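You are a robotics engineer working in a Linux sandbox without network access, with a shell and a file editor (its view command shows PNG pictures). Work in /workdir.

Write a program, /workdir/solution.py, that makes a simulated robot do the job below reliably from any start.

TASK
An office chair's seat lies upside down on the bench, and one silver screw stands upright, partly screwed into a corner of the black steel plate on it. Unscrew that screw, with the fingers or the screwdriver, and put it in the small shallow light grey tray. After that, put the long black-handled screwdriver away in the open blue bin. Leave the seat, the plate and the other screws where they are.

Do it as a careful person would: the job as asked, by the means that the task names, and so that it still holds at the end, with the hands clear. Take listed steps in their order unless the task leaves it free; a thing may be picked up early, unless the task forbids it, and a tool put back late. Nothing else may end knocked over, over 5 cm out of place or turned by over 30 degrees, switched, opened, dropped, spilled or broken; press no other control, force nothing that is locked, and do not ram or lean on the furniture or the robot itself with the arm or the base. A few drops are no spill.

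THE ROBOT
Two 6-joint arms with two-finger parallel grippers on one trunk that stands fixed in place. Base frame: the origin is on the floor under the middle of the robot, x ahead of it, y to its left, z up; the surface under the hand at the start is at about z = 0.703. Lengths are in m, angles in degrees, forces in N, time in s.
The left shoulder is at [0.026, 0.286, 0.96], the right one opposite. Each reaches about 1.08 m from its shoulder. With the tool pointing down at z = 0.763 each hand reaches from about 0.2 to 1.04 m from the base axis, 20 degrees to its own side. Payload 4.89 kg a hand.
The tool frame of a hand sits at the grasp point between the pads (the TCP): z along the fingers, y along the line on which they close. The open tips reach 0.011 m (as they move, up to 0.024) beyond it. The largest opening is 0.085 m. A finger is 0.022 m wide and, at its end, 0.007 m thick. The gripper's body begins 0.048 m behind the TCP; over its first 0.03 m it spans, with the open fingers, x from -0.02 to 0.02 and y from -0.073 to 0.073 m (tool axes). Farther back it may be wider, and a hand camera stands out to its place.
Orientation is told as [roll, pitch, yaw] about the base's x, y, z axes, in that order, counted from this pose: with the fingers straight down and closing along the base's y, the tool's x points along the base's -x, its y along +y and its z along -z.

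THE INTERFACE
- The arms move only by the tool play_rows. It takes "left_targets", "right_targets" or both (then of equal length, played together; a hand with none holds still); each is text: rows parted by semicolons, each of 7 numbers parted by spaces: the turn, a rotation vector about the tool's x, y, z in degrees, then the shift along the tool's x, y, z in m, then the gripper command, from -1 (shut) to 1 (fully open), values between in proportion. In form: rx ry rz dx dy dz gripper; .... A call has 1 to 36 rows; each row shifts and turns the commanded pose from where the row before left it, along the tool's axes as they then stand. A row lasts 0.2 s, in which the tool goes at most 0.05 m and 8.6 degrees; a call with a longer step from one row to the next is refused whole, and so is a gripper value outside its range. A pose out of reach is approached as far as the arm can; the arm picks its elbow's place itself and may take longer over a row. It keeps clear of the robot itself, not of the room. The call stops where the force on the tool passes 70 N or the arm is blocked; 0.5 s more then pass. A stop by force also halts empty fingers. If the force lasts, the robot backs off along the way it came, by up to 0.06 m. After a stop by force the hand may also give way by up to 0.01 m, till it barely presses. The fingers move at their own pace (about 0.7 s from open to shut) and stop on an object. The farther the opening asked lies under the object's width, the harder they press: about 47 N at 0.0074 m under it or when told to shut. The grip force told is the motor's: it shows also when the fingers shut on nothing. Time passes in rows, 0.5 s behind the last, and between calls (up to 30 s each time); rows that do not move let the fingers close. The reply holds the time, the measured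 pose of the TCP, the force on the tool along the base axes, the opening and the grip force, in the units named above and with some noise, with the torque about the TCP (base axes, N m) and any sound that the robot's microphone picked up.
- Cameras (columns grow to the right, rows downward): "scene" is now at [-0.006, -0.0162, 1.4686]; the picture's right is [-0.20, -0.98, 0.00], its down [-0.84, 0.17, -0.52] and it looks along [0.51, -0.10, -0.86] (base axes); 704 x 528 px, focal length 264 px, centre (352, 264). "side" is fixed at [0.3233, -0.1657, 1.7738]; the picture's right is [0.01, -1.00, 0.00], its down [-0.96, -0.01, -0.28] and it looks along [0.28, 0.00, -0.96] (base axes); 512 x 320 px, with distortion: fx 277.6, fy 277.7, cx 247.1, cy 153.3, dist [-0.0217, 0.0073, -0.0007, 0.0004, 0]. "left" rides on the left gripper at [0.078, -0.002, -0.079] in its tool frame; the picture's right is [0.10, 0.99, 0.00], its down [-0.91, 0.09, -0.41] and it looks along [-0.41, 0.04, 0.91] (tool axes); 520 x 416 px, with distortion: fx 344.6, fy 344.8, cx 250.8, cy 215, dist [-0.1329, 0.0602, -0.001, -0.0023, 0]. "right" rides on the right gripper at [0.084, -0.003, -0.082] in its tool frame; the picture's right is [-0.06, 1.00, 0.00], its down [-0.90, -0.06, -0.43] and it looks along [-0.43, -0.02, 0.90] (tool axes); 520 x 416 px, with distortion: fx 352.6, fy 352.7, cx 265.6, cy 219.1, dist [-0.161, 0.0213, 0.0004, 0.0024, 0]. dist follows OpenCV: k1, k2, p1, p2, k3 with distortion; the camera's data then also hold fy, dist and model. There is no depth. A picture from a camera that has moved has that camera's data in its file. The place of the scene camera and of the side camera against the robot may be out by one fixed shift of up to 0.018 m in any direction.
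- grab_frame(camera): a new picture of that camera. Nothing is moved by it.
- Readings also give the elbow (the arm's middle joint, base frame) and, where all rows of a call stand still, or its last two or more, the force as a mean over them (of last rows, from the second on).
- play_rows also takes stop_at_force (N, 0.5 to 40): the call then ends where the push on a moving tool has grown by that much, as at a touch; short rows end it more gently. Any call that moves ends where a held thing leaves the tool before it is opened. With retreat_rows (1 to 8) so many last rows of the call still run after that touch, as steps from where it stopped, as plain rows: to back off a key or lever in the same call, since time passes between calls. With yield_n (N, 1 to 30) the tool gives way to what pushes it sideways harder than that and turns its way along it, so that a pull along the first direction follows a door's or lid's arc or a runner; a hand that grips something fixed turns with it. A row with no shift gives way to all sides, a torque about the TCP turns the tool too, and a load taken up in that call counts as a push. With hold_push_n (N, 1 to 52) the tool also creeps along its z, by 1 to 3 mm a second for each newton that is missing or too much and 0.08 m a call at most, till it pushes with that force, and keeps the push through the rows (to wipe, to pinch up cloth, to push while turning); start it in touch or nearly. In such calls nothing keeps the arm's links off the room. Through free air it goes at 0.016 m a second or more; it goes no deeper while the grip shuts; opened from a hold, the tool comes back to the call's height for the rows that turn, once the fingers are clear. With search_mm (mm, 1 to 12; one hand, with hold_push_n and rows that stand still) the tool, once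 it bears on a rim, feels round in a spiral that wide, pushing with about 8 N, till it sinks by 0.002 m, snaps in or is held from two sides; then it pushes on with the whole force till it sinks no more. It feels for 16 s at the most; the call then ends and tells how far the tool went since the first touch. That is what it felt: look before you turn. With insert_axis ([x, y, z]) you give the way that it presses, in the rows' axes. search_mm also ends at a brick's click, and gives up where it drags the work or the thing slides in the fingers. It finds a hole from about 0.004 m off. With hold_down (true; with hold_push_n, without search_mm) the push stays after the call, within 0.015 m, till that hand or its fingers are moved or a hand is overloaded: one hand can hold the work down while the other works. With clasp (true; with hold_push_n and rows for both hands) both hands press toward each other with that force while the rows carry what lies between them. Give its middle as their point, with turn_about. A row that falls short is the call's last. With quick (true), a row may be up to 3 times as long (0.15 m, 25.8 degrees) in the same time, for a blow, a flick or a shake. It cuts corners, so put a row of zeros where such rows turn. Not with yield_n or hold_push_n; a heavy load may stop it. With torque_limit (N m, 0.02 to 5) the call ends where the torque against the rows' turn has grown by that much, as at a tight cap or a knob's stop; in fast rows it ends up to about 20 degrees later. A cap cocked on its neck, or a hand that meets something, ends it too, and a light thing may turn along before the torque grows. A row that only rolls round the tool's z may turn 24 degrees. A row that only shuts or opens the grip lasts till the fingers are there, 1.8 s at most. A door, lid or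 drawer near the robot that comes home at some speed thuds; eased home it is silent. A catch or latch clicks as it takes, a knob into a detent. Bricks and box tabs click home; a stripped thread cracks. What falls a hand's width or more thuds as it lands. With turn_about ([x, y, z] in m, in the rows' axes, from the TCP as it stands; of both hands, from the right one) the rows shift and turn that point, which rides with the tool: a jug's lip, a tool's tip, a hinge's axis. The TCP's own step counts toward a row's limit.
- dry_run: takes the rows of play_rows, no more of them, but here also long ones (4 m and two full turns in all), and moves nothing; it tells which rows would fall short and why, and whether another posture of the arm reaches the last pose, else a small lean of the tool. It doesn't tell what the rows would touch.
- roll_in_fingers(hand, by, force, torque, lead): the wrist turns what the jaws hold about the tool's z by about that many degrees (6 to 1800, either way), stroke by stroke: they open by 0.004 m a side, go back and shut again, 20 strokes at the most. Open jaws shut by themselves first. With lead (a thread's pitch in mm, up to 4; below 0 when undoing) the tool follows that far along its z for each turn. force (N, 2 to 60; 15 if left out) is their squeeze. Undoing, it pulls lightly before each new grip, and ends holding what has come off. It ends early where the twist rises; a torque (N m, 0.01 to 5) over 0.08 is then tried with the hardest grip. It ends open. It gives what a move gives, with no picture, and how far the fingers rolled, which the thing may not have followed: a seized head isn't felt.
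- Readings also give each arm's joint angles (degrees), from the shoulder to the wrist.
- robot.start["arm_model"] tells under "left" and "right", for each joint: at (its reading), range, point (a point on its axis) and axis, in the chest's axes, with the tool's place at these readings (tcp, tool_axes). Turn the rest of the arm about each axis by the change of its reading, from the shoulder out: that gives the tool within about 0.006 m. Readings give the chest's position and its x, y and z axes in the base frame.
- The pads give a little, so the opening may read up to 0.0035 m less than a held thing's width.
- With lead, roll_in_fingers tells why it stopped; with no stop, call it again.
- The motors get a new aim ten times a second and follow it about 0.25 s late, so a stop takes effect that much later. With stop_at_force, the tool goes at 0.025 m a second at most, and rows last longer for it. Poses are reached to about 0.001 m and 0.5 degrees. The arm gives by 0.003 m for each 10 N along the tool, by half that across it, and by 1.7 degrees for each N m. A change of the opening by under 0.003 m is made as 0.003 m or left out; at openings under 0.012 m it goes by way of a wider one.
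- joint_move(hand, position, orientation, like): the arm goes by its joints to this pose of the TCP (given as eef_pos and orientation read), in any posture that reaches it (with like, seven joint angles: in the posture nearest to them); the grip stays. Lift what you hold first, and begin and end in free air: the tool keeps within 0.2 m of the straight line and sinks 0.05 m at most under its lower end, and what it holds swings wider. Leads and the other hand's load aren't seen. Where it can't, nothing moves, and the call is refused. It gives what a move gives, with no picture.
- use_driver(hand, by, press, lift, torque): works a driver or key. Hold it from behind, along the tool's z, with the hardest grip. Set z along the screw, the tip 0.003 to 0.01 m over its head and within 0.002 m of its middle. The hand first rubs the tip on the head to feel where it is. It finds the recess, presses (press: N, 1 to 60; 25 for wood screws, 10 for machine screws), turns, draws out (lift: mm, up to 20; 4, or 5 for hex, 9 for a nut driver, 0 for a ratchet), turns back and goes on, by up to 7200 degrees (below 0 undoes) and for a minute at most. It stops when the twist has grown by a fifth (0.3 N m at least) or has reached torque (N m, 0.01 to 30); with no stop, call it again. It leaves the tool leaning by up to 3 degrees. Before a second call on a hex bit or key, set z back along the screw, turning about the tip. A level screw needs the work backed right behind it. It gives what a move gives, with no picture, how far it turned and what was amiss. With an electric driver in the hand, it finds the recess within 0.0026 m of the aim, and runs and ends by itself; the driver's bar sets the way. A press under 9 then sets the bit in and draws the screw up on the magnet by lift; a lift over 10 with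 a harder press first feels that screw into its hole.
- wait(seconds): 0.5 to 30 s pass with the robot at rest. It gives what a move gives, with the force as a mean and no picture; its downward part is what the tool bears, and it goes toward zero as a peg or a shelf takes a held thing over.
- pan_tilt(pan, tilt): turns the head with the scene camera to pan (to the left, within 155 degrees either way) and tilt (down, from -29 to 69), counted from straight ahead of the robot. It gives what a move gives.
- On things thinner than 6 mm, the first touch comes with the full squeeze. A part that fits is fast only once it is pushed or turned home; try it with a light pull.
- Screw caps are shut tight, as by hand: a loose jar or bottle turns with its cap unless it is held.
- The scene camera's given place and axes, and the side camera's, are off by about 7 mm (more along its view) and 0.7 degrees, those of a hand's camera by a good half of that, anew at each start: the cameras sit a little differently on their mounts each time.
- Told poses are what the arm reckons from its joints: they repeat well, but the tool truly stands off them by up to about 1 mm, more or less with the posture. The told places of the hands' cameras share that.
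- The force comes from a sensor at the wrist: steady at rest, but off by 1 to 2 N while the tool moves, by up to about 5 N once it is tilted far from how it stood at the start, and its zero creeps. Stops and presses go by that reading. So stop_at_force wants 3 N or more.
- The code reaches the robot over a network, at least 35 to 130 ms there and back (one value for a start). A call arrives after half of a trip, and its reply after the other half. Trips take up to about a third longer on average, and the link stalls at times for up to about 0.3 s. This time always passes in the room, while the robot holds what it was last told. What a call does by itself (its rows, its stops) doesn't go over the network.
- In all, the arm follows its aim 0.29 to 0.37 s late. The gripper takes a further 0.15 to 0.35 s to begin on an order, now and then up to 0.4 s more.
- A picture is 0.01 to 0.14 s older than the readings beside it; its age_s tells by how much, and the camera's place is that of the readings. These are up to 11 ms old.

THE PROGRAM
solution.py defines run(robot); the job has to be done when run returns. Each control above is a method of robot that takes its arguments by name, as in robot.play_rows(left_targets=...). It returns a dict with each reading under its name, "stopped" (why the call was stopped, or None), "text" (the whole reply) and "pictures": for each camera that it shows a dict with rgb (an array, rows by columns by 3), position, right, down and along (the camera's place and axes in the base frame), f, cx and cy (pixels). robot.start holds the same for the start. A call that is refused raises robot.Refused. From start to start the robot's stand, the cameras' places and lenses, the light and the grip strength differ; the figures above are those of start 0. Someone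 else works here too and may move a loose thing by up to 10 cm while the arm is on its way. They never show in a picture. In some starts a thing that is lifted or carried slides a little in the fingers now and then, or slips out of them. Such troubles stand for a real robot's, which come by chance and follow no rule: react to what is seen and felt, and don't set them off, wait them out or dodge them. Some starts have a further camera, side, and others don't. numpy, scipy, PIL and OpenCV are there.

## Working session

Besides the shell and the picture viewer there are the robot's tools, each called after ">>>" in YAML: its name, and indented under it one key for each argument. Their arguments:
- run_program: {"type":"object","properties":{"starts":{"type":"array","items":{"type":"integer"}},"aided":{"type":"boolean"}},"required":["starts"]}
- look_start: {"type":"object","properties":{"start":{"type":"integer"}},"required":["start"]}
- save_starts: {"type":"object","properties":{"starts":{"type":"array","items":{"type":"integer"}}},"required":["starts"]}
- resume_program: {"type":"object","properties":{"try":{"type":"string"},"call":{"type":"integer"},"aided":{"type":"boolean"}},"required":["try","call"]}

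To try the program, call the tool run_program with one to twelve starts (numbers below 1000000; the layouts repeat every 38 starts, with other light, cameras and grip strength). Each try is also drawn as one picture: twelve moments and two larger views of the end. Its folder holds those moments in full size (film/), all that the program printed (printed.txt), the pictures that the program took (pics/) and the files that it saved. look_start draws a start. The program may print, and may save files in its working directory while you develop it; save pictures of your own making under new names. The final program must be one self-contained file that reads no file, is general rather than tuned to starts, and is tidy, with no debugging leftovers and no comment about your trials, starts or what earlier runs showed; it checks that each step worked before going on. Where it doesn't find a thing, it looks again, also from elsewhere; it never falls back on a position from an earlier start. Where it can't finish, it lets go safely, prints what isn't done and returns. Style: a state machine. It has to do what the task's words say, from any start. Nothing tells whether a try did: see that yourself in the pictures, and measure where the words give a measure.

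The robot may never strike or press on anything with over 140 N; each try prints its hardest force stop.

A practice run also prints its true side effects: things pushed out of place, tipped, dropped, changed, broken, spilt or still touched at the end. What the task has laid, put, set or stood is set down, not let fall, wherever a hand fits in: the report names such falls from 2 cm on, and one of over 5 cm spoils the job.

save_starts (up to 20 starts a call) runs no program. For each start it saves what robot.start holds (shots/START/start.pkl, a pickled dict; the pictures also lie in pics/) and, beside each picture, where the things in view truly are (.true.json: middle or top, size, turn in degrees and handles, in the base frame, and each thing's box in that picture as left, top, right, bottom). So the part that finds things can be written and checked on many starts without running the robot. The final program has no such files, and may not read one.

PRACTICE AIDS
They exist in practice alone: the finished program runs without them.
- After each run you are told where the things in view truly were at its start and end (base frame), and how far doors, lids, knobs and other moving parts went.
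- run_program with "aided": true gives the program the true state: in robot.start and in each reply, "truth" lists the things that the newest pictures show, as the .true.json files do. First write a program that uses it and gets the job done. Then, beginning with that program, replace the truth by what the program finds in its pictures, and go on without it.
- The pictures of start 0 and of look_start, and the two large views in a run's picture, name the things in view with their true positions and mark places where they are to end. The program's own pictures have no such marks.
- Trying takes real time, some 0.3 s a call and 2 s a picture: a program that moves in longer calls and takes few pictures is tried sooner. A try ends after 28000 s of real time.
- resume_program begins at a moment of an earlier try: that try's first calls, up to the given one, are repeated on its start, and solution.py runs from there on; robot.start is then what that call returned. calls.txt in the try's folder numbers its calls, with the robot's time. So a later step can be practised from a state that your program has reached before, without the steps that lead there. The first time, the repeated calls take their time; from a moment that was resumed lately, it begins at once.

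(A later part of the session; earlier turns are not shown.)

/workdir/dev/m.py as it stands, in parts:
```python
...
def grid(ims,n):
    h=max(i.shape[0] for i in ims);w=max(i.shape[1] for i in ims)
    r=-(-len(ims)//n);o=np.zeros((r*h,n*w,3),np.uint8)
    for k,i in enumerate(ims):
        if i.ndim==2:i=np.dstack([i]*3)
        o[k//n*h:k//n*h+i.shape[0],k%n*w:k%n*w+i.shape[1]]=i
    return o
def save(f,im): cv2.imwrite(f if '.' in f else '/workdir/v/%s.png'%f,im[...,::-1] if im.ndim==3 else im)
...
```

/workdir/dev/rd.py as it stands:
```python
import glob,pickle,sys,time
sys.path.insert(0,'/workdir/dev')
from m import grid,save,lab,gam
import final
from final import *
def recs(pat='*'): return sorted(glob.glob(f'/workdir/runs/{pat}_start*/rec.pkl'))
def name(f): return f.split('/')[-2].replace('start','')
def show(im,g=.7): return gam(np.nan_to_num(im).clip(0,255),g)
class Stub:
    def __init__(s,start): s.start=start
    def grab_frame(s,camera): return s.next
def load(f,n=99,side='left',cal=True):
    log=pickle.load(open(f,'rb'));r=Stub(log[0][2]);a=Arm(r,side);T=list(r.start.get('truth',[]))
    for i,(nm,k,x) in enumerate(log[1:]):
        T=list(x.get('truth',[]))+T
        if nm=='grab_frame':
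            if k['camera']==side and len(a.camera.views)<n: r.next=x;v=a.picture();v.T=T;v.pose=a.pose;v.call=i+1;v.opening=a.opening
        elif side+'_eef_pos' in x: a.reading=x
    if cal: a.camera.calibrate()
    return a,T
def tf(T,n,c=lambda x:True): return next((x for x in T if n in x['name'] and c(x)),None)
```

>>> run_program:
  starts: [178,179,180,181,182,183,184,185,186,187,188,189]

```text
start 178: the program ran to its end; ended at 246 s after 131 calls; force stops 0; side effects: none; picture: runs/013_start178/film.png
truly, at the start (base frame, m): long cross-head screwdriver middle [0.889, 0.14, 0.789], turned -161.0 degrees; blue parts bin middle [0.44, -0.029, 0.762], turned -103.0 degrees; tilt tension knob middle [0.892, 0.276, 0.86], turned to 0.0 degrees (shut 0.0, open 720.0); gas lift outer tube middle [0.974, 0.306, 1.092], slid to -0.0 (shut 0.0, open 0.1); mobile phone middle [0.561, 0.324, 0.705], turned 40.0 degrees; gas lift middle [0.974, 0.306, 0.91], turned -86.0 degrees; machine screw middle [0.9, 0.368, 0.781], turned 99.0 degrees; machine screw middle [0.862, 0.211, 0.786], turned -70.0 degrees; castor wheel middle [0.668, -0.314, 0.743], turned to -0.0 degrees (shut 0.0, open 360.0); tilt housing middle [0.933, 0.291, 0.807], turned to -0.0 degrees (shut 0.0, open 10.0); chair castor middle [0.675, -0.294, 0.725], turned -26.0 degrees; sponge middle [0.575, -0.367, 0.717]; castor wheel middle [0.668, -0.316, 0.71], turned to 0.1 degrees (shut 0.0, open 360.0); chair tilt mechanism middle [0.952, 0.298, 0.796], turned -70.0 degrees; left-hand loop armrest middle [0.594, 0.677, 0.758], turned 116.0 degrees; castor wheel middle [0.775, -0.305, 0.743], turned to -0.0 degrees (shut 0.0, open 360.0)
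truly, at the end (base frame, m): long cross-head screwdriver middle [0.443, -0.022, 0.718], turned -152.0 degrees; blue parts bin middle [0.44, -0.029, 0.762], turned -103.0 degrees; machine screw middle [0.692, -0.087, 0.71], turned -130.0 degrees; machine screw middle [0.688, -0.141, 0.71], turned -13.0 degrees; machine screw middle [0.706, -0.12, 0.71], turned -22.0 degrees; scrubbing brush middle [0.535, -0.6, 0.743], turned -84.0 degrees; screw tray middle [0.711, -0.114, 0.712], turned -72.0 degrees; machine screw middle [0.725, -0.091, 0.71], turned 25.0 degrees; machine screw middle [0.726, -0.141, 0.71], turned -10.0 degrees; castor wheel middle [0.668, -0.314, 0.743], turned to -0.0 degrees (shut 0.0, open 360.0); chair castor middle [0.675, -0.294, 0.725], turned -26.0 degrees; sponge middle [0.575, -0.367, 0.717]; castor wheel middle [0.668, -0.316, 0.71], turned to 0.1 degrees (shut 0.0, open 360.0); castor wheel middle [0.658, -0.78, 0.804], turned to 0.0 degrees (shut 0.0, open 360.0)
truly, parts that move: tilt tension knob turns from 0 (shut) to 720 (open) degrees: 0 at the start, 0 to 0 on the way, 0 at the end; gas lift outer tube slides from 0 (shut) to 100 (open) mm: -0 at the start, -0 to -0 on the way, -0 at the end; castor wheel turns from 0 (shut) to 360 (open) degrees: -0 at the start, -0 to -0 on the way, -0 at the end; tilt housing turns from 0 (shut) to 10 (open) degrees: -0 at the start, -0 to -0 on the way, -0 at the end; castor wheel turns from 0 (shut) to 360 (open) degrees: 0.1 at the start, 0.1 to 0.1 on the way, 0.1 at the end; castor wheel turns from 0 (shut) to 360 (open) degrees: -0 at the start, -0 to -0 on the way, -0 at the end; castor wheel turns from 0 (shut) to 360 (open) degrees: 0 at the start, 0 to 0 on the way, 0 at the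 end; seat height lever turns from 0 (shut) to 9 (open) degrees: -0 at the start, -0 to -0 on the way, -0 at the end
The job is done.

start 179: the program ran to its end; ended at 237 s after 131 calls; force stops 0; side effects: none; picture: runs/013_start179/film.png
truly, at the start (base frame, m): long cross-head screwdriver middle [0.874, 0.108, 0.78], turned 1.0 degrees; blue parts bin middle [0.464, -0.044, 0.752], turned -79.0 degrees; gas lift outer tube middle [0.987, 0.243, 1.083], slid to -0.0 (shut 0.0, open 0.1); tilt tension knob middle [0.903, 0.218, 0.851], turned to 0.0 degrees (shut 0.0, open 720.0); gas lift middle [0.987, 0.243, 0.901], turned -89.0 degrees; machine screw middle [0.916, 0.309, 0.772], turned 96.0 degrees; machine screw middle [0.87, 0.154, 0.777], turned -73.0 degrees; tilt housing middle [0.945, 0.23, 0.797], turned to -0.0 degrees (shut 0.0, open 10.0); mobile phone middle [0.557, 0.21, 0.696], turned -29.0 degrees; machine screw middle [0.675, -0.196, 0.701], turned -23.0 degrees; castor wheel middle [0.649, -0.36, 0.733], turned to -0.0 degrees (shut 0.0, open 360.0); machine screw middle [0.688, -0.143, 0.701], turned -140.0 degrees; left-hand loop armrest middle [0.627, 0.633, 0.749], turned 113.0 degrees; screw tray middle [0.702, -0.173, 0.703], turned -82.0 degrees; chair tilt mechanism middle [0.964, 0.236, 0.786], turned -73.0 degrees; chair castor middle [0.656, -0.34, 0.716], turned -29.0 degrees
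truly, at the end (base frame, m): long cross-head screwdriver middle [0.459, -0.045, 0.708], turned 40.0 degrees; blue parts bin middle [0.464, -0.044, 0.752], turned -79.0 degrees; machine screw middle [0.688, -0.143, 0.701], turned -140.0 degrees; machine screw middle [0.675, -0.196, 0.701], turned -23.0 degrees; machine screw middle [0.699, -0.181, 0.701], turned -34.0 degrees; screw tray middle [0.702, -0.173, 0.703], turned -82.0 degrees; machine screw middle [0.719, -0.153, 0.701], turned 15.0 degrees; machine screw middle [0.712, -0.202, 0.701], turned -20.0 degrees; scrubbing brush middle [0.523, -0.639, 0.734], turned -82.0 degrees; castor wheel middle [0.649, -0.36, 0.733], turned to -0.0 degrees (shut 0.0, open 360.0); chair castor middle [0.656, -0.34, 0.716], turned -29.0 degrees; castor wheel middle [0.648, -0.362, 0.7], turned to 0.1 degrees (shut 0.0, open 360.0); mobile phone middle [0.557, 0.21, 0.696], turned -29.0 degrees
truly, parts that move: gas lift outer tube slides from 0 (shut) to 100 (open) mm: -0 at the start, -0 to -0 on the way, -0 at the end; tilt tension knob turns from 0 (shut) to 720 (open) degrees: 0 at the start, 0 to 0 on the way, 0 at the end; tilt housing turns from 0 (shut) to 10 (open) degrees: -0 at the start, -0 to -0 on the way, -0 at the end; castor wheel turns from 0 (shut) to 360 (open) degrees: -0 at the start, -0 to -0 on the way, -0 at the end; seat height lever turns from 0 (shut) to 9 (open) degrees: -0 at the start, -0 to -0 on the way, -0 at the end; castor wheel turns from 0 (shut) to 360 (open) degrees: -0 at the start, -0 to -0 on the way, -0 at the end; castor wheel turns from 0 (shut) to 360 (open) degrees: -0 at the start, -0 to -0 on the way, -0 at the end; castor wheel turns from 0 (shut) to 360 (open) degrees: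 0.1 at the start, 0.1 to 0.1 on the way, 0.1 at the end
The job is done.

start 180: the program ran to its end; ended at 255 s after 131 calls; force stops 0; side effects: none; picture: runs/013_start180/film.png
truly, at the start (base frame, m): long cross-head screwdriver middle [0.855, 0.137, 0.792], turned -180.0 degrees; blue parts bin middle [0.437, -0.039, 0.764], turned -99.0 degrees; mobile phone middle [0.553, 0.232, 0.709], turned 3.0 degrees; tilt tension knob middle [0.899, 0.254, 0.863], turned to 0.0 degrees (shut 0.0, open 720.0); castor wheel middle [0.664, -0.332, 0.746], turned to -0.0 degrees (shut 0.0, open 360.0)
truly, at the end (base frame, m): long cross-head screwdriver middle [0.438, -0.034, 0.721], turned -160.0 degrees; blue parts bin middle [0.437, -0.039, 0.764], turned -99.0 degrees; machine screw middle [0.7, -0.112, 0.713], turned -128.0 degrees; machine screw middle [0.708, -0.14, 0.713], turned -110.0 degrees; machine screw middle [0.698, -0.166, 0.713], turned -11.0 degrees; scrubbing brush middle [0.556, -0.608, 0.746], turned -77.0 degrees; screw tray middle [0.72, -0.137, 0.715], turned -69.0 degrees; machine screw middle [0.732, -0.114, 0.713], turned 27.0 degrees; castor wheel middle [0.664, -0.332, 0.746], turned to -0.0 degrees (shut 0.0, open 360.0); machine screw middle [0.735, -0.164, 0.713], turned -8.0 degrees; chair castor middle [0.671, -0.312, 0.728], turned -27.0 degrees; castor wheel middle [0.664, -0.334, 0.713], turned to 0.1 degrees (shut 0.0, open 360.0); castor wheel middle [0.645, -0.798, 0.808], turned to 0.0 degrees (shut 0.0, open 360.0)
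truly, parts that move: tilt tension knob turns from 0 (shut) to 720 (open) degrees: 0 at the start, 0 to 0 on the way, 0 at the end; castor wheel turns from 0 (shut) to 360 (open) degrees: -0 at the start, -0 to -0 on the way, 0 at the end; gas lift outer tube slides from 0 (shut) to 100 (open) mm: -0 at the start, -0 to -0 on the way, -0 at the end; tilt housing turns from 0 (shut) to 10 (open) degrees: -0 at the start, -0 to -0 on the way, -0 at the end; seat height lever turns from 0 (shut) to 9 (open) degrees: -0 at the start, -0 to -0 on the way, -0 at the end; castor wheel turns from 0 (shut) to 360 (open) degrees: -0 at the start, -0 to -0 on the way, -0 at the end; castor wheel turns from 0 (shut) to 360 (open) degrees: -0 at the start, -0 to -0 on the way, -0 at the end; castor wheel turns from 0 (shut) to 360 (open) degrees: 0 at the start, 0 to 0 on the way, 0 at the end
The job is done.

start 181: the program ran to its end; ended at 251 s after 133 calls; force stops 0; side effects: none; picture: runs/013_start181/film.png
truly, at the start (base frame, m): long cross-head screwdriver middle [0.915, 0.022, 0.79], turned -23.0 degrees; blue parts bin middle [0.47, -0.112, 0.764], turned -92.0 degrees; mobile phone middle [0.624, 0.154, 0.706], turned 40.0 degrees; castor wheel middle [0.651, -0.398, 0.744], turned to -0.0 degrees (shut 0.0, open 360.0); chair castor middle [0.66, -0.379, 0.726], turned -34.0 degrees; castor wheel middle [0.651, -0.4, 0.711], turned to 0.1 degrees (shut 0.0, open 360.0); castor wheel middle [0.758, -0.403, 0.744], turned to -0.0 degrees (shut 0.0, open 360.0); sponge middle [0.633, -0.489, 0.718]; chair castor middle [0.753, -0.382, 0.726], turned 6.0 degrees
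truly, at the end (base frame, m): long cross-head screwdriver middle [0.467, -0.112, 0.719], turned 21.0 degrees; blue parts bin middle [0.47, -0.112, 0.764], turned -92.0 degrees; machine screw middle [0.692, -0.209, 0.711], turned -49.0 degrees; machine screw middle [0.713, -0.195, 0.711], turned -147.0 degrees; machine screw middle [0.726, -0.168, 0.711], turned -166.0 degrees; screw tray middle [0.726, -0.2, 0.713], turned -108.0 degrees; machine screw middle [0.722, -0.231, 0.711], turned -46.0 degrees; castor wheel middle [0.651, -0.398, 0.744], turned to -0.0 degrees (shut 0.0, open 360.0); scrubbing brush middle [0.518, -0.655, 0.744], turned -54.0 degrees; chair castor middle [0.66, -0.379, 0.726], turned -34.0 degrees; machine screw middle [0.75, -0.19, 0.711], turned -11.0 degrees; castor wheel middle [0.651, -0.4, 0.711], turned to 0.1 degrees (shut 0.0, open 360.0); castor wheel middle [0.758, -0.403, 0.744], turned to -0.0 degrees (shut 0.0, open 360.0); chair castor middle [0.753, -0.382, 0.726], turned 6.0 degrees
truly, parts that move: castor wheel turns from 0 (shut) to 360 (open) degrees: -0 at the start, -0 to -0 on the way, -0 at the end; castor wheel turns from 0 (shut) to 360 (open) degrees: 0.1 at the start, 0.1 to 0.1 on the way, 0.1 at the end; castor wheel turns from 0 (shut) to 360 (open) degrees: -0 at the start, -0 to -0 on the way, -0 at the end; gas lift outer tube slides from 0 (shut) to 100 (open) mm: -0 at the start, -0 to -0 on the way, -0 at the end; tilt tension knob turns from 0 (shut) to 720 (open) degrees: 0 at the start, 0 to 0 on the way, 0 at the end; tilt housing turns from 0 (shut) to 10 (open) degrees: -0 at the start, -0 to -0 on the way, -0 at the end; seat height lever turns from 0 (shut) to 9 (open) degrees: -0 at the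 start, -0 to -0 on the way, -0 at the end; castor wheel turns from 0 (shut) to 360 (open) degrees: 0.1 at the start, 0.1 to 0.1 on the way, 0.1 at the end
The job is done.

start 182: the program ran to its end; ended at 270 s after 148 calls; force stops 0; side effects: none; picture: runs/013_start182/film.png
truly, at the start (base frame, m): long cross-head screwdriver middle [0.939, 0.053, 0.785], turned -162.0 degrees; blue parts bin middle [0.466, -0.049, 0.762], turned -101.0 degrees; castor wheel middle [0.654, -0.375, 0.739], turned to -0.0 degrees (shut 0.0, open 360.0); machine screw middle [0.699, -0.2, 0.706], turned -46.0 degrees; chair castor middle [0.664, -0.356, 0.721], turned -35.0 degrees; mobile phone middle [0.622, 0.223, 0.702], turned 5.0 degrees; machine screw middle [0.73, -0.22, 0.706], turned -44.0 degrees; machine screw middle [0.732, -0.157, 0.706], turned -164.0 degrees; screw tray middle [0.733, -0.19, 0.708], turned -105.0 degrees; castor wheel middle [0.654, -0.376, 0.706], turned to 0.1 degrees (shut 0.0, open 360.0); machine screw middle [0.757, -0.178, 0.706], turned -9.0 degrees; castor wheel middle [0.761, -0.382, 0.739], turned to -0.0 degrees (shut 0.0, open 360.0); chair castor middle [0.756, -0.362, 0.721], turned 5.0 degrees
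truly, at the end (base frame, m): long cross-head screwdriver middle [0.465, -0.053, 0.714], turned -175.0 degrees; blue parts bin middle [0.466, -0.049, 0.762], turned -101.0 degrees; machine screw middle [0.703, -0.192, 0.706], turned -47.0 degrees; scrubbing brush middle [0.511, -0.623, 0.739], turned -133.0 degrees; machine screw middle [0.736, -0.15, 0.706], turned -164.0 degrees; machine screw middle [0.732, -0.19, 0.706], turned -60.0 degrees; screw tray middle [0.738, -0.182, 0.708], turned -105.0 degrees; machine screw middle [0.735, -0.213, 0.706], turned -44.0 degrees; castor wheel middle [0.654, -0.375, 0.739], turned to -0.0 degrees (shut 0.0, open 360.0); machine screw middle [0.761, -0.171, 0.706], turned -9.0 degrees; chair castor middle [0.664, -0.356, 0.721], turned -35.0 degrees; castor wheel middle [0.573, -0.834, 0.801], turned to 0.0 degrees (shut 0.0, open 360.0); chair castor middle [0.589, -0.832, 0.779], turned -95.0 degrees; castor wheel middle [0.654, -0.376, 0.706], turned to 0.1 degrees (shut 0.0, open 360.0); castor wheel middle [0.606, -0.837, 0.801], turned to 0.0 degrees (shut 0.0, open 360.0)
truly, parts that move: castor wheel turns from 0 (shut) to 360 (open) degrees: -0 at the start, -0 to -0 on the way, -0 at the end; castor wheel turns from 0 (shut) to 360 (open) degrees: 0.1 at the start, 0.1 to 0.1 on the way, 0.1 at the end; castor wheel turns from 0 (shut) to 360 (open) degrees: -0 at the start, -0 to -0 on the way, -0 at the end; castor wheel turns from 0 (shut) to 360 (open) degrees: 0 at the start, 0 to 0 on the way, 0 at the end; castor wheel turns from 0 (shut) to 360 (open) degrees: 0 at the start, 0 to 0 on the way, 0 at the end; gas lift outer tube slides from 0 (shut) to 100 (open) mm: -0 at the start, -0 to -0 on the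 way, -0 at the end; tilt tension knob turns from 0 (shut) to 720 (open) degrees: 0 at the start, 0 to 0 on the way, 0 at the end; tilt housing turns from 0 (shut) to 10 (open) degrees: -0 at the start, -0 to -0 on the way, -0 at the end
The job is done.

start 183: the program ran to its end; ended at 298 s after 176 calls; force stops 0; side effects: none; picture: runs/013_start183/film.png
truly, at the start (base frame, m): long cross-head screwdriver middle [0.883, -0.007, 0.781], turned -40.0 degrees; blue parts bin middle [0.457, -0.124, 0.752], turned -85.0 degrees; castor wheel middle [0.629, -0.447, 0.735], turned to -0.0 degrees (shut 0.0, open 360.0); castor wheel middle [0.736, -0.454, 0.735], turned to -0.0 degrees (shut 0.0, open 360.0); chair castor middle [0.639, -0.429, 0.717], turned -35.0 degrees; chair castor middle [0.731, -0.434, 0.717], turned 5.0 degrees; machine screw middle [0.699, -0.3, 0.702], turned -50.0 degrees; machine screw middle [0.67, -0.276, 0.702], turned -53.0 degrees; mobile phone middle [0.604, 0.11, 0.697], turned 34.0 degrees; screw tray middle [0.705, -0.27, 0.704], turned -112.0 degrees; machine screw middle [0.73, -0.261, 0.702], turned -15.0 degrees; machine screw middle [0.708, -0.237, 0.702], turned -170.0 degrees; castor wheel middle [0.629, -0.449, 0.702], turned to 0.1 degrees (shut 0.0, open 360.0); castor wheel middle [0.892, -0.51, 0.797], turned to 0.0 degrees (shut 0.0, open 360.0); castor wheel middle [0.737, -0.456, 0.702], turned to 0.1 degrees (shut 0.0, open 360.0); gas lift outer tube middle [1.022, 0.121, 1.084], slid to -0.0 (shut 0.0, open 0.1)
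truly, at the end (base frame, m): front right screw hole middle [0.897, 0.044, 0.741], turned -79.0 degrees; long cross-head screwdriver middle [0.883, -0.007, 0.781], turned -40.0 degrees; blue parts bin middle [0.457, -0.124, 0.752], turned -85.0 degrees; tilt tension knob middle [0.936, 0.104, 0.852], turned to 0.0 degrees (shut 0.0, open 720.0); gas lift middle [1.022, 0.121, 0.903], turned -95.0 degrees; tilt housing middle [0.979, 0.112, 0.799], turned to -0.0 degrees (shut 0.0, open 10.0); seat height lever middle [1.059, -0.084, 0.814], turned to -0.0 degrees (shut 0.0, open 9.0); chair tilt mechanism middle [0.999, 0.116, 0.788], turned -79.0 degrees; gas lift outer tube middle [1.022, 0.121, 1.084], slid to -0.0 (shut 0.0, open 0.1); chair seat middle [0.994, 0.115, 0.736], turned -79.0 degrees; machine screw middle [0.957, 0.194, 0.773], turned 91.0 degrees; machine screw middle [0.708, -0.237, 0.702], turned -170.0 degrees; machine screw middle [0.73, -0.261, 0.702], turned -15.0 degrees; mobile phone middle [0.604, 0.11, 0.697], turned 34.0 degrees; machine screw middle [0.699, -0.268, 0.702], turned -150.0 degrees; screw tray middle [0.706, -0.27, 0.704], turned -112.0 degrees
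truly, parts that move: castor wheel turns from 0 (shut) to 360 (open) degrees: -0 at the start, -0 to -0 on the way, -0 at the end; castor wheel turns from 0 (shut) to 360 (open) degrees: -0 at the start, -0 to -0 on the way, -0 at the end; castor wheel turns from 0 (shut) to 360 (open) degrees: 0.1 at the start, 0.1 to 0.1 on the way, 0.1 at the end; castor wheel turns from 0 (shut) to 360 (open) degrees: 0 at the start, 0 to 0 on the way, 0 at the end; castor wheel turns from 0 (shut) to 360 (open) degrees: 0.1 at the start, 0.1 to 0.1 on the way, 0.1 at the end; gas lift outer tube slides from 0 (shut) to 100 (open) mm: -0 at the start, -0 to -0 on the way, -0 at the end; tilt tension knob turns from 0 (shut) to 720 (open) degrees: 0 at the start, 0 to 0 on the way, 0 at the end; tilt housing turns from 0 (shut) to 10 (open) degrees: -0 at the start, -0 to -0 on the way, -0 at the end
Not done: put the screwdriver in the bin

start 184: the program ran to its end; ended at 242 s after 131 calls; force stops 0; side effects: none; picture: runs/013_start184/film.png
truly, at the start (base frame, m): long cross-head screwdriver middle [0.87, 0.009, 0.79], turned 15.0 degrees; blue parts bin middle [0.416, -0.097, 0.77], turned -94.0 degrees; castor wheel middle [0.581, -0.401, 0.744], turned to -0.0 degrees (shut 0.0, open 360.0); chair castor middle [0.591, -0.383, 0.726], turned -37.0 degrees; castor wheel middle [0.687, -0.412, 0.744], turned to -0.0 degrees (shut 0.0, open 360.0); mobile phone middle [0.571, 0.247, 0.707], turned 46.0 degrees; castor wheel middle [0.58, -0.403, 0.711], turned to 0.1 degrees (shut 0.0, open 360.0); machine screw middle [0.657, -0.24, 0.711], turned -22.0 degrees; chair castor middle [0.683, -0.392, 0.726], turned 3.0 degrees; machine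 screw middle [0.694, -0.246, 0.711], turned -19.0 degrees; machine screw middle [0.67, -0.188, 0.711], turned -139.0 degrees; screw tray middle [0.684, -0.217, 0.713], turned -81.0 degrees; castor wheel middle [0.688, -0.414, 0.711], turned to 0.1 degrees (shut 0.0, open 360.0); machine screw middle [0.701, -0.197, 0.711], turned 16.0 degrees; sponge middle [0.498, -0.483, 0.719]; castor wheel middle [0.841, -0.475, 0.806], turned to 0.0 degrees (shut 0.0, open 360.0)
truly, at the end (base frame, m): long cross-head screwdriver middle [0.411, -0.103, 0.719], turned 50.0 degrees; blue parts bin middle [0.416, -0.097, 0.77], turned -94.0 degrees; scrubbing brush middle [0.452, -0.65, 0.744], turned -84.0 degrees; machine screw middle [0.67, -0.188, 0.711], turned -139.0 degrees; machine screw middle [0.657, -0.24, 0.711], turned -22.0 degrees; machine screw middle [0.674, -0.219, 0.711], turned -120.0 degrees; castor wheel middle [0.581, -0.401, 0.744], turned to -0.0 degrees (shut 0.0, open 360.0); screw tray middle [0.684, -0.217, 0.713], turned -81.0 degrees; chair castor middle [0.591, -0.383, 0.726], turned -37.0 degrees; machine screw middle [0.701, -0.197, 0.711], turned 16.0 degrees; machine screw middle [0.694, -0.246, 0.711], turned -19.0 degrees; sponge middle [0.498, -0.483, 0.719]; castor wheel middle [0.484, -0.857, 0.806], turned to 0.0 degrees (shut 0.0, open 360.0); castor wheel middle [0.58, -0.403, 0.711], turned to 0.1 degrees (shut 0.0, open 360.0); castor wheel middle [0.517, -0.861, 0.806], turned to 0.0 degrees (shut 0.0, open 360.0); chair castor middle [0.501, -0.856, 0.784], turned -97.0 degrees
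truly, parts that move: castor wheel turns from 0 (shut) to 360 (open) degrees: -0 at the start, -0 to -0 on the way, -0 at the end; castor wheel turns from 0 (shut) to 360 (open) degrees: -0 at the start, -0 to -0 on the way, -0 at the end; castor wheel turns from 0 (shut) to 360 (open) degrees: 0.1 at the start, 0.1 to 0.1 on the way, 0.1 at the end; castor wheel turns from 0 (shut) to 360 (open) degrees: 0.1 at the start, 0.1 to 0.1 on the way, 0.1 at the end; castor wheel turns from 0 (shut) to 360 (open) degrees: 0 at the start, 0 to 0 on the way, 0 at the end; castor wheel turns from 0 (shut) to 360 (open) degrees: 0 at the start, 0 to 0 on the way, 0 at the end; castor wheel turns from 0 (shut) to 360 (open) degrees: 0 at the start, 0 to 0 on the way, 0 at the end; tilt tension knob turns from 0 (shut) to 720 (open) degrees: 0 at the start, 0 to 0 on the way, 0 at the end
The job is done.

start 185: the program ran to its end; ended at 241 s after 131 calls; force stops 0; side effects: none; picture: runs/013_start185/film.png
truly, at the start (base frame, m): long cross-head screwdriver middle [0.864, 0.18, 0.789], turned -170.0 degrees; blue parts bin middle [0.463, -0.029, 0.765], turned -86.0 degrees; machine screw middle [0.699, -0.115, 0.71], turned -35.0 degrees; castor wheel middle [0.684, -0.296, 0.743], turned to -0.0 degrees (shut 0.0, open 360.0); machine screw middle [0.734, -0.128, 0.71], turned -32.0 degrees; chair castor middle [0.691, -0.276, 0.725], turned -25.0 degrees; machine screw middle [0.723, -0.066, 0.71], turned -152.0 degrees; gas lift outer tube middle [0.982, 0.328, 1.092], slid to -0.0 (shut 0.0, open 0.1); screw tray middle [0.73, -0.097, 0.712], turned -93.0 degrees; machine screw middle [0.751, -0.082, 0.71], turned 3.0 degrees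; castor wheel middle [0.684, -0.297, 0.71], turned to 0.1 degrees (shut 0.0, open 360.0); castor wheel middle [0.791, -0.285, 0.743], turned to -0.0 degrees (shut 0.0, open 360.0); chair castor middle [0.783, -0.266, 0.725], turned 15.0 degrees; sponge middle [0.599, -0.345, 0.717]; tilt tension knob middle [0.9, 0.297, 0.86], turned to 0.0 degrees (shut 0.0, open 720.0); castor wheel middle [0.792, -0.287, 0.71], turned to 0.1 degrees (shut 0.0, open 360.0)
truly, at the end (base frame, m): long cross-head screwdriver middle [0.468, -0.024, 0.718], turned -150.0 degrees; blue parts bin middle [0.463, -0.029, 0.765], turned -86.0 degrees; machine screw middle [0.699, -0.115, 0.71], turned -35.0 degrees; machine screw middle [0.723, -0.106, 0.71], turned -43.0 degrees; machine screw middle [0.723, -0.066, 0.71], turned -152.0 degrees; screw tray middle [0.73, -0.097, 0.712], turned -93.0 degrees; machine screw middle [0.734, -0.128, 0.71], turned -32.0 degrees; castor wheel middle [0.684, -0.296, 0.743], turned to -0.0 degrees (shut 0.0, open 360.0); machine screw middle [0.751, -0.082, 0.71], turned 3.0 degrees; chair castor middle [0.691, -0.276, 0.725], turned -25.0 degrees; scrubbing brush middle [0.564, -0.574, 0.743], turned -116.0 degrees; sponge middle [0.599, -0.345, 0.717]; castor wheel middle [0.684, -0.297, 0.71], turned to 0.1 degrees (shut 0.0, open 360.0); castor wheel middle [0.681, -0.762, 0.805], turned to 0.0 degrees (shut 0.0, open 360.0)
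truly, parts that move: castor wheel turns from 0 (shut) to 360 (open) degrees: -0 at the start, -0 to -0 on the way, -0 at the end; gas lift outer tube slides from 0 (shut) to 100 (open) mm: -0 at the start, -0 to -0 on the way, -0 at the end; castor wheel turns from 0 (shut) to 360 (open) degrees: 0.1 at the start, 0.1 to 0.1 on the way, 0.1 at the end; castor wheel turns from 0 (shut) to 360 (open) degrees: -0 at the start, -0 to -0 on the way, -0 at the end; tilt tension knob turns from 0 (shut) to 720 (open) degrees: 0 at the start, 0 to 0 on the way, 0 at the end; castor wheel turns from 0 (shut) to 360 (open) degrees: 0.1 at the start, 0.1 to 0.1 on the way, 0.1 at the end; tilt housing turns from 0 (shut) to 10 (open) degrees: -0 at the start, -0 to -0 on the way, -0 at the end; seat height lever turns from 0 (shut) to 9 (open) degrees: -0 at the start, -0 to -0 on the way, -0 at the end
The job is done.

start 186: the program ran to its end; ended at 245 s after 131 calls; force stops 0; side effects: none; picture: runs/013_start186/film.png
truly, at the start (base frame, m): long cross-head screwdriver middle [0.884, 0.087, 0.783], turned -171.0 degrees; blue parts bin middle [0.478, -0.042, 0.761], turned -82.0 degrees; tilt tension knob middle [0.921, 0.213, 0.854], turned to 0.0 degrees (shut 0.0, open 720.0); gas lift outer tube middle [1.005, 0.237, 1.087], slid to -0.0 (shut 0.0, open 0.1); mobile phone middle [0.598, 0.2, 0.7], turned -145.0 degrees; castor wheel middle [0.659, -0.361, 0.737], turned to -0.0 degrees (shut 0.0, open 360.0); gas lift middle [1.005, 0.237, 0.905], turned -90.0 degrees; machine screw middle [0.935, 0.305, 0.775], turned 96.0 degrees; machine screw middle [0.689, -0.174, 0.704], turned -51.0 degrees; chair castor middle [0.667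, -0.341, 0.72], turned -30.0 degrees; machine screw middle [0.887, 0.151, 0.781], turned -74.0 degrees; left-hand loop armrest middle [0.65, 0.632, 0.753], turned 112.0 degrees; machine screw middle [0.718, -0.197, 0.704], turned -48.0 degrees; tilt housing middle [0.963, 0.225, 0.801], turned to -0.0 degrees (shut 0.0, open 10.0); screw tray middle [0.724, -0.166, 0.706], turned -110.0 degrees; castor wheel middle [0.659, -0.363, 0.704], turned to 0.1 degrees (shut 0.0, open 360.0)
truly, at the end (base frame, m): long cross-head screwdriver middle [0.475, -0.041, 0.713], turned -145.0 degrees; blue parts bin middle [0.478, -0.042, 0.761], turned -82.0 degrees; machine screw middle [0.689, -0.174, 0.704], turned -51.0 degrees; machine screw middle [0.725, -0.134, 0.704], turned -168.0 degrees; machine screw middle [0.717, -0.171, 0.704], turned -64.0 degrees; screw tray middle [0.724, -0.166, 0.706], turned -110.0 degrees; machine screw middle [0.719, -0.197, 0.704], turned -48.0 degrees; machine screw middle [0.748, -0.157, 0.704], turned -13.0 degrees; scrubbing brush middle [0.547, -0.673, 0.737], turned -55.0 degrees; castor wheel middle [0.659, -0.361, 0.737], turned to -0.0 degrees (shut 0.0, open 360.0); chair castor middle [0.667, -0.341, 0.72], turned -30.0 degrees; castor wheel middle [0.659, -0.363, 0.704], turned to 0.1 degrees (shut 0.0, open 360.0); mobile phone middle [0.598, 0.2, 0.7], turned -145.0 degrees; sponge middle [0.549, -0.443, 0.712]; castor wheel middle [0.618, -0.825, 0.799], turned to 0.0 degrees (shut 0.0, open 360.0)
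truly, parts that move: tilt tension knob turns from 0 (shut) to 720 (open) degrees: 0 at the start, 0 to 0 on the way, 0 at the end; gas lift outer tube slides from 0 (shut) to 100 (open) mm: -0 at the start, -0 to -0 on the way, -0 at the end; castor wheel turns from 0 (shut) to 360 (open) degrees: -0 at the start, -0 to -0 on the way, -0 at the end; tilt housing turns from 0 (shut) to 10 (open) degrees: -0 at the start, -0 to -0 on the way, -0 at the end; castor wheel turns from 0 (shut) to 360 (open) degrees: 0.1 at the start, 0.1 to 0.1 on the way, 0.1 at the end; castor wheel turns from 0 (shut) to 360 (open) degrees: 0 at the start, 0 to 0 on the way, 0 at the end; seat height lever turns from 0 (shut) to 9 (open) degrees: -0 at the start, -0 to -0 on the way, -0 at the end; castor wheel turns from 0 (shut) to 360 (open) degrees: -0 at the start, -0 to -0 on the way, -0 at the end
The job is done.

start 187: the program ran to its end; ended at 241 s after 131 calls; force stops 0; side effects: none; picture: runs/013_start187/film.png
truly, at the start (base frame, m): long cross-head screwdriver middle [0.873, 0.11, 0.784], turned 170.0 degrees; blue parts bin middle [0.442, -0.031, 0.757], turned -104.0 degrees; mobile phone middle [0.546, 0.246, 0.701], turned 53.0 degrees; castor wheel middle [0.651, -0.347, 0.738], turned to -0.0 degrees (shut 0.0, open 360.0); machine screw middle [0.7, -0.188, 0.705], turned -13.0 degrees; chair castor middle [0.658, -0.327, 0.72], turned -28.0 degrees; machine screw middle [0.704, -0.134, 0.705], turned -130.0 degrees; screw tray middle [0.723, -0.161, 0.707], turned -72.0 degrees; machine screw middle [0.738, -0.188, 0.705], turned -10.0 degrees; machine screw middle [0.737, -0.138, 0.705], turned 25.0 degrees; castor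 wheel middle [0.651, -0.349, 0.705], turned to 0.1 degrees (shut 0.0, open 360.0); castor wheel middle [0.758, -0.341, 0.738], turned to -0.0 degrees (shut 0.0, open 360.0); chair castor middle [0.751, -0.322, 0.72], turned 12.0 degrees
truly, at the end (base frame, m): long cross-head screwdriver middle [0.443, -0.018, 0.713], turned -171.0 degrees; blue parts bin middle [0.442, -0.031, 0.757], turned -104.0 degrees; machine screw middle [0.704, -0.135, 0.705], turned -130.0 degrees; scrubbing brush middle [0.512, -0.616, 0.738], turned -127.0 degrees; machine screw middle [0.71, -0.164, 0.705], turned -117.0 degrees; machine screw middle [0.7, -0.189, 0.705], turned -13.0 degrees; screw tray middle [0.723, -0.161, 0.707], turned -72.0 degrees; machine screw middle [0.737, -0.138, 0.705], turned 25.0 degrees; castor wheel middle [0.651, -0.347, 0.738], turned to -0.0 degrees (shut 0.0, open 360.0); chair castor middle [0.658, -0.327, 0.72], turned -28.0 degrees; machine screw middle [0.738, -0.188, 0.705], turned -10.0 degrees; castor wheel middle [0.651, -0.349, 0.705], turned to 0.1 degrees (shut 0.0, open 360.0); castor wheel middle [0.625, -0.812, 0.8], turned to 0.0 degrees (shut 0.0, open 360.0)
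truly, parts that move: castor wheel turns from 0 (shut) to 360 (open) degrees: -0 at the start, -0 to -0 on the way, -0 at the end; castor wheel turns from 0 (shut) to 360 (open) degrees: 0.1 at the start, 0.1 to 0.1 on the way, 0.1 at the end; castor wheel turns from 0 (shut) to 360 (open) degrees: -0 at the start, -0 to -0 on the way, -0 at the end; castor wheel turns from 0 (shut) to 360 (open) degrees: 0 at the start, 0 to 0 on the way, 0 at the end; gas lift outer tube slides from 0 (shut) to 100 (open) mm: -0 at the start, -0 to -0 on the way, -0 at the end; tilt tension knob turns from 0 (shut) to 720 (open) degrees: 0 at the start, 0 to 0 on the way, 0 at the end; tilt housing turns from 0 (shut) to 10 (open) degrees: -0 at the start, -0 to -0 on the way, -0 at the end; seat height lever turns from 0 (shut) to 9 (open) degrees: -0 at the start, -0 to -0 on the way, -0 at the end
The job is done.

start 188: the program ran to its end; ended at 229 s after 131 calls; force stops 0; side effects: none; picture: runs/013_start188/film.png
truly, at the start (base frame, m): long cross-head screwdriver middle [0.907, 0.051, 0.786], turned 162.0 degrees; blue parts bin middle [0.477, -0.103, 0.763], turned -89.0 degrees; tilt tension knob middle [0.938, 0.188, 0.857], turned to 0.0 degrees (shut 0.0, open 720.0); gas lift outer tube middle [1.024, 0.209, 1.089], slid to -0.0 (shut 0.0, open 0.1); machine screw middle [0.955, 0.279, 0.778], turned 94.0 degrees; gas lift middle [1.024, 0.209, 0.908], turned -92.0 degrees; mobile phone middle [0.633, 0.191, 0.703], turned -4.0 degrees; castor wheel middle [0.656, -0.376, 0.74], turned to -0.0 degrees (shut 0.0, open 360.0); machine screw middle [0.902, 0.126, 0.783], turned -76.0 degrees; left-hand loop armrest middle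 [0.683, 0.616, 0.756], turned 110.0 degrees; tilt housing middle [0.981, 0.198, 0.804], turned to -0.0 degrees (shut 0.0, open 10.0); chair castor middle [0.665, -0.357, 0.722], turned -32.0 degrees; small trim screw middle [0.688, 0.582, 0.701], turned 131.0 degrees; castor wheel middle [0.763, -0.378, 0.74], turned to -0.0 degrees (shut 0.0, open 360.0); castor wheel middle [0.656, -0.378, 0.707], turned to 0.1 degrees (shut 0.0, open 360.0); chair tilt mechanism middle [1.0, 0.203, 0.793], turned -76.0 degrees
truly, at the end (base frame, m): long cross-head screwdriver middle [0.476, -0.1, 0.715], turned -153.0 degrees; blue parts bin middle [0.477, -0.104, 0.763], turned -89.0 degrees; machine screw middle [0.696, -0.198, 0.707], turned -29.0 degrees; machine screw middle [0.715, -0.148, 0.707], turned -146.0 degrees; machine screw middle [0.719, -0.189, 0.707], turned -41.0 degrees; screw tray middle [0.726, -0.178, 0.709], turned -88.0 degrees; castor wheel middle [0.656, -0.376, 0.74], turned to -0.0 degrees (shut 0.0, open 360.0); machine screw middle [0.733, -0.208, 0.707], turned -26.0 degrees; chair castor middle [0.665, -0.357, 0.722], turned -32.0 degrees; machine screw middle [0.745, -0.16, 0.707], turned 9.0 degrees; scrubbing brush middle [0.507, -0.65, 0.74], turned -48.0 degrees; castor wheel middle [0.656, -0.378, 0.707], turned to 0.1 degrees (shut 0.0, open 360.0); sponge middle [0.608, -0.445, 0.714]; castor wheel middle [0.763, -0.378, 0.74], turned to -0.0 degrees (shut 0.0, open 360.0); chair castor middle [0.757, -0.358, 0.722], turned 8.0 degrees; castor wheel middle [0.599, -0.839, 0.802], turned to 0.0 degrees (shut 0.0, open 360.0)
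truly, parts that move: tilt tension knob turns from 0 (shut) to 720 (open) degrees: 0 at the start, 0 to 0 on the way, 0 at the end; gas lift outer tube slides from 0 (shut) to 100 (open) mm: -0 at the start, -0 to -0 on the way, -0 at the end; castor wheel turns from 0 (shut) to 360 (open) degrees: -0 at the start, -0 to -0 on the way, -0 at the end; tilt housing turns from 0 (shut) to 10 (open) degrees: -0 at the start, -0 to -0 on the way, -0 at the end; castor wheel turns from 0 (shut) to 360 (open) degrees: -0 at the start, -0 to -0 on the way, -0 at the end; castor wheel turns from 0 (shut) to 360 (open) degrees: 0.1 at the start, 0.1 to 0.1 on the way, 0.1 at the end; castor wheel turns from 0 (shut) to 360 (open) degrees: 0 at the start, 0 to 0 on the way, 0 at the end; seat height lever turns from 0 (shut) to 9 (open) degrees: -0 at the start, -0 to -0 on the way, -0 at the end
The job is done.

start 189: the program ran to its end; ended at 249 s after 132 calls; force stops 0; side effects: none; picture: runs/013_start189/film.png
truly, at the start (base frame, m): long cross-head screwdriver middle [0.895, 0.045, 0.781], turned 172.0 degrees; blue parts bin middle [0.459, -0.108, 0.76], turned -77.0 degrees; mobile phone middle [0.616, 0.18, 0.697], turned 6.0 degrees
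truly, at the end (base frame, m): long cross-head screwdriver middle [0.456, -0.106, 0.71], turned -139.0 degrees; blue parts bin middle [0.459, -0.108, 0.76], turned -77.0 degrees; machine screw middle [0.706, -0.239, 0.702], turned -28.0 degrees; machine screw middle [0.72, -0.22, 0.702], turned -146.0 degrees; machine screw middle [0.724, -0.188, 0.702], turned -145.0 degrees; screw tray middle [0.735, -0.218, 0.704], turned -87.0 degrees; machine screw middle [0.754, -0.2, 0.702], turned 10.0 degrees; machine screw middle [0.742, -0.248, 0.702], turned -25.0 degrees; castor wheel middle [0.648, -0.409, 0.735], turned to -0.0 degrees (shut 0.0, open 360.0); scrubbing brush middle [0.513, -0.69, 0.735], turned -122.0 degrees; chair castor middle [0.657, -0.39, 0.717], turned -33.0 degrees; castor wheel middle [0.648, -0.411, 0.702], turned to 0.1 degrees (shut 0.0, open 360.0); sponge middle [0.544, -0.478, 0.709]
truly, parts that move: gas lift outer tube slides from 0 (shut) to 100 (open) mm: -0 at the start, -0 to -0 on the way, -0 at the end; tilt tension knob turns from 0 (shut) to 720 (open) degrees: 0 at the start, 0 to 0 on the way, 0 at the end; tilt housing turns from 0 (shut) to 10 (open) degrees: -0 at the start, -0 to -0 on the way, -0 at the end; seat height lever turns from 0 (shut) to 9 (open) degrees: -0 at the start, -0 to -0 on the way, -0 at the end; castor wheel turns from 0 (shut) to 360 (open) degrees: -0 at the start, -0 to -0 on the way, -0 at the end; castor wheel turns from 0 (shut) to 360 (open) degrees: -0 at the start, -0 to -0 on the way, -0 at the end; castor wheel turns from 0 (shut) to 360 (open) degrees: 0.1 at the start, 0.1 to 0.1 on the way, 0.1 at the end; castor wheel turns from 0 (shut) to 360 (open) degrees: 0.1 at the start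, 0.1 to 0.1 on the way, 0.1 at the end
The job is done.
```

```bash
cd /workdir; sed -n '/search_driver/,$p' runs/013_start183/out.txt | cut -c1-150 | head -12; echo; sed -n '/lay_screw/,/bin Box/p' runs/013_start182/out.txt | cut -c1-130; sed -n '/search_driver/,$p' runs/013_start182/out.txt | cut -c1-130; echo; for s in 181 189; do grep -E "stop|touch" runs/013_start$s/out.txt | cut -c1-70; done
cd dev; cat > t1.py <<'E'
from rd import *
ims=[]
a,T=load('/workdir/runs/013_start183/rec.pkl',22)
for v in a.camera.views[20:22]: ims.append(show(v.rgb))
a,T=load('/workdir/runs/013_start182/rec.pkl')
V=a.camera.views
for v in V[12:16]: ims.append(show(v.rgb))
save('a',grid(ims,3))
E
python t1.py
```

```text
[105 192s] search_driver
[105 192s] search [((0.34640609398203204), ([ 0.8827, -0.0079,  0.782 ]), (-38.5)), ((0.3196081247191849), ([0.7734, 0.5421, 0.7073]), (-67.5)), ((0.2
[105 192s] grasp_driver
[111 204s] driver 0.4184 [ 0.885  -0.0103  0.782 ] -39.5000
[114 209s] hover 0.3709 [ 0.016  -0.0125  0.    ] 0.0000
[114 209s] grasp_driver
[121 218s] driver 0.4184 [ 0.885  -0.0103  0.782 ] -39.5000
[124 223s] hover 0.3648 [ 0.0153 -0.0116  0.    ] 0.0000
[124 223s] grasp_driver
[131 232s] driver 0.4214 [ 0.8846 -0.0107  0.782 ] -39.5000
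[134 237s] hover 0.3655 [ 0.0138 -0.0103  0.    ] 0.0000
[134 237s] grasp_driver

[105 183s] lay_screw
[107 188s] tray Box(top=([ 0.7311, -0.1891,  0.7185]), yaw=(-15.102582633927026), length=(0.10036370299331814), width=(0.130456860
[107 188s] laying 0.0186 996
[109 191s] hover [ 0.0004 -0.0004 -0.0002] 1.0000
[111 198s] touch -0.0075 [0.1, -25.1, 44.7]
[113 202s] check_screw
[116 207s] tray Box(top=([ 0.7358, -0.1817,  0.7185]), yaw=(-15.256771987272481), length=(0.10042254496260193), width=(0.130511464
[116 207s] new 232 1230
[116 207s] measure_bin
[122 214s] bin Box(top=([ 0.465 , -0.0493,  0.8267]), yaw=(-11.447970106856467), length=(0.24127208320904864), width=(0.1411826600
[122 214s] search_driver
[122 214s] search [((0.3641595267610271), ([0.9426, 0.0552, 0.7843]), (-162.5)), ((0.27826676847075177), ([ 0.6972, -0.5336,  0.70
[122 214s] grasp_driver
[128 226s] driver 0.4958 [0.9399 0.0543 0.7843] -162.5000
[131 230s] hover 0.4740 [ 0.0011 -0.0002  0.    ] 0.5000
[133 235s] grip 0.0193 [0.0003 0.0003 0.0003] [-5.2, -6.3, 17.6]
[134 237s] stow_driver
[136 242s] hover [-0.0022  0.0005 -0.    ] 0.1068 0.8947
  stop 137 stopped in row 15 (left hand): the force on the tool changed by as much as was asked; the  4
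[138 253s] first touch -0.0009
[140 261s] check_driver
[147 269s] in bin 0.0034
The job is done.

  stop 93 stopped in row 19 (left hand): the force on the tool changed
[94 173s] touch -0.0033 [-0.3, -25.0, -47.3]
  stop 120 stopped in row 12 (left hand): the force on the tool change
[121 228s] first touch 0.0303
  stop 122 stopped in row 15 (left hand): the force on the tool change
[123 233s] second touch -0.0011
  stop 93 stopped in row 16 (left hand): the force on the tool changed
[94 171s] touch -0.0005 [0.2, -24.8, -41.6]
  stop 120 stopped in row 14 (left hand): the force on the tool change
[121 228s] first touch 0.0072
[122 230s] second touch -0.0007
```

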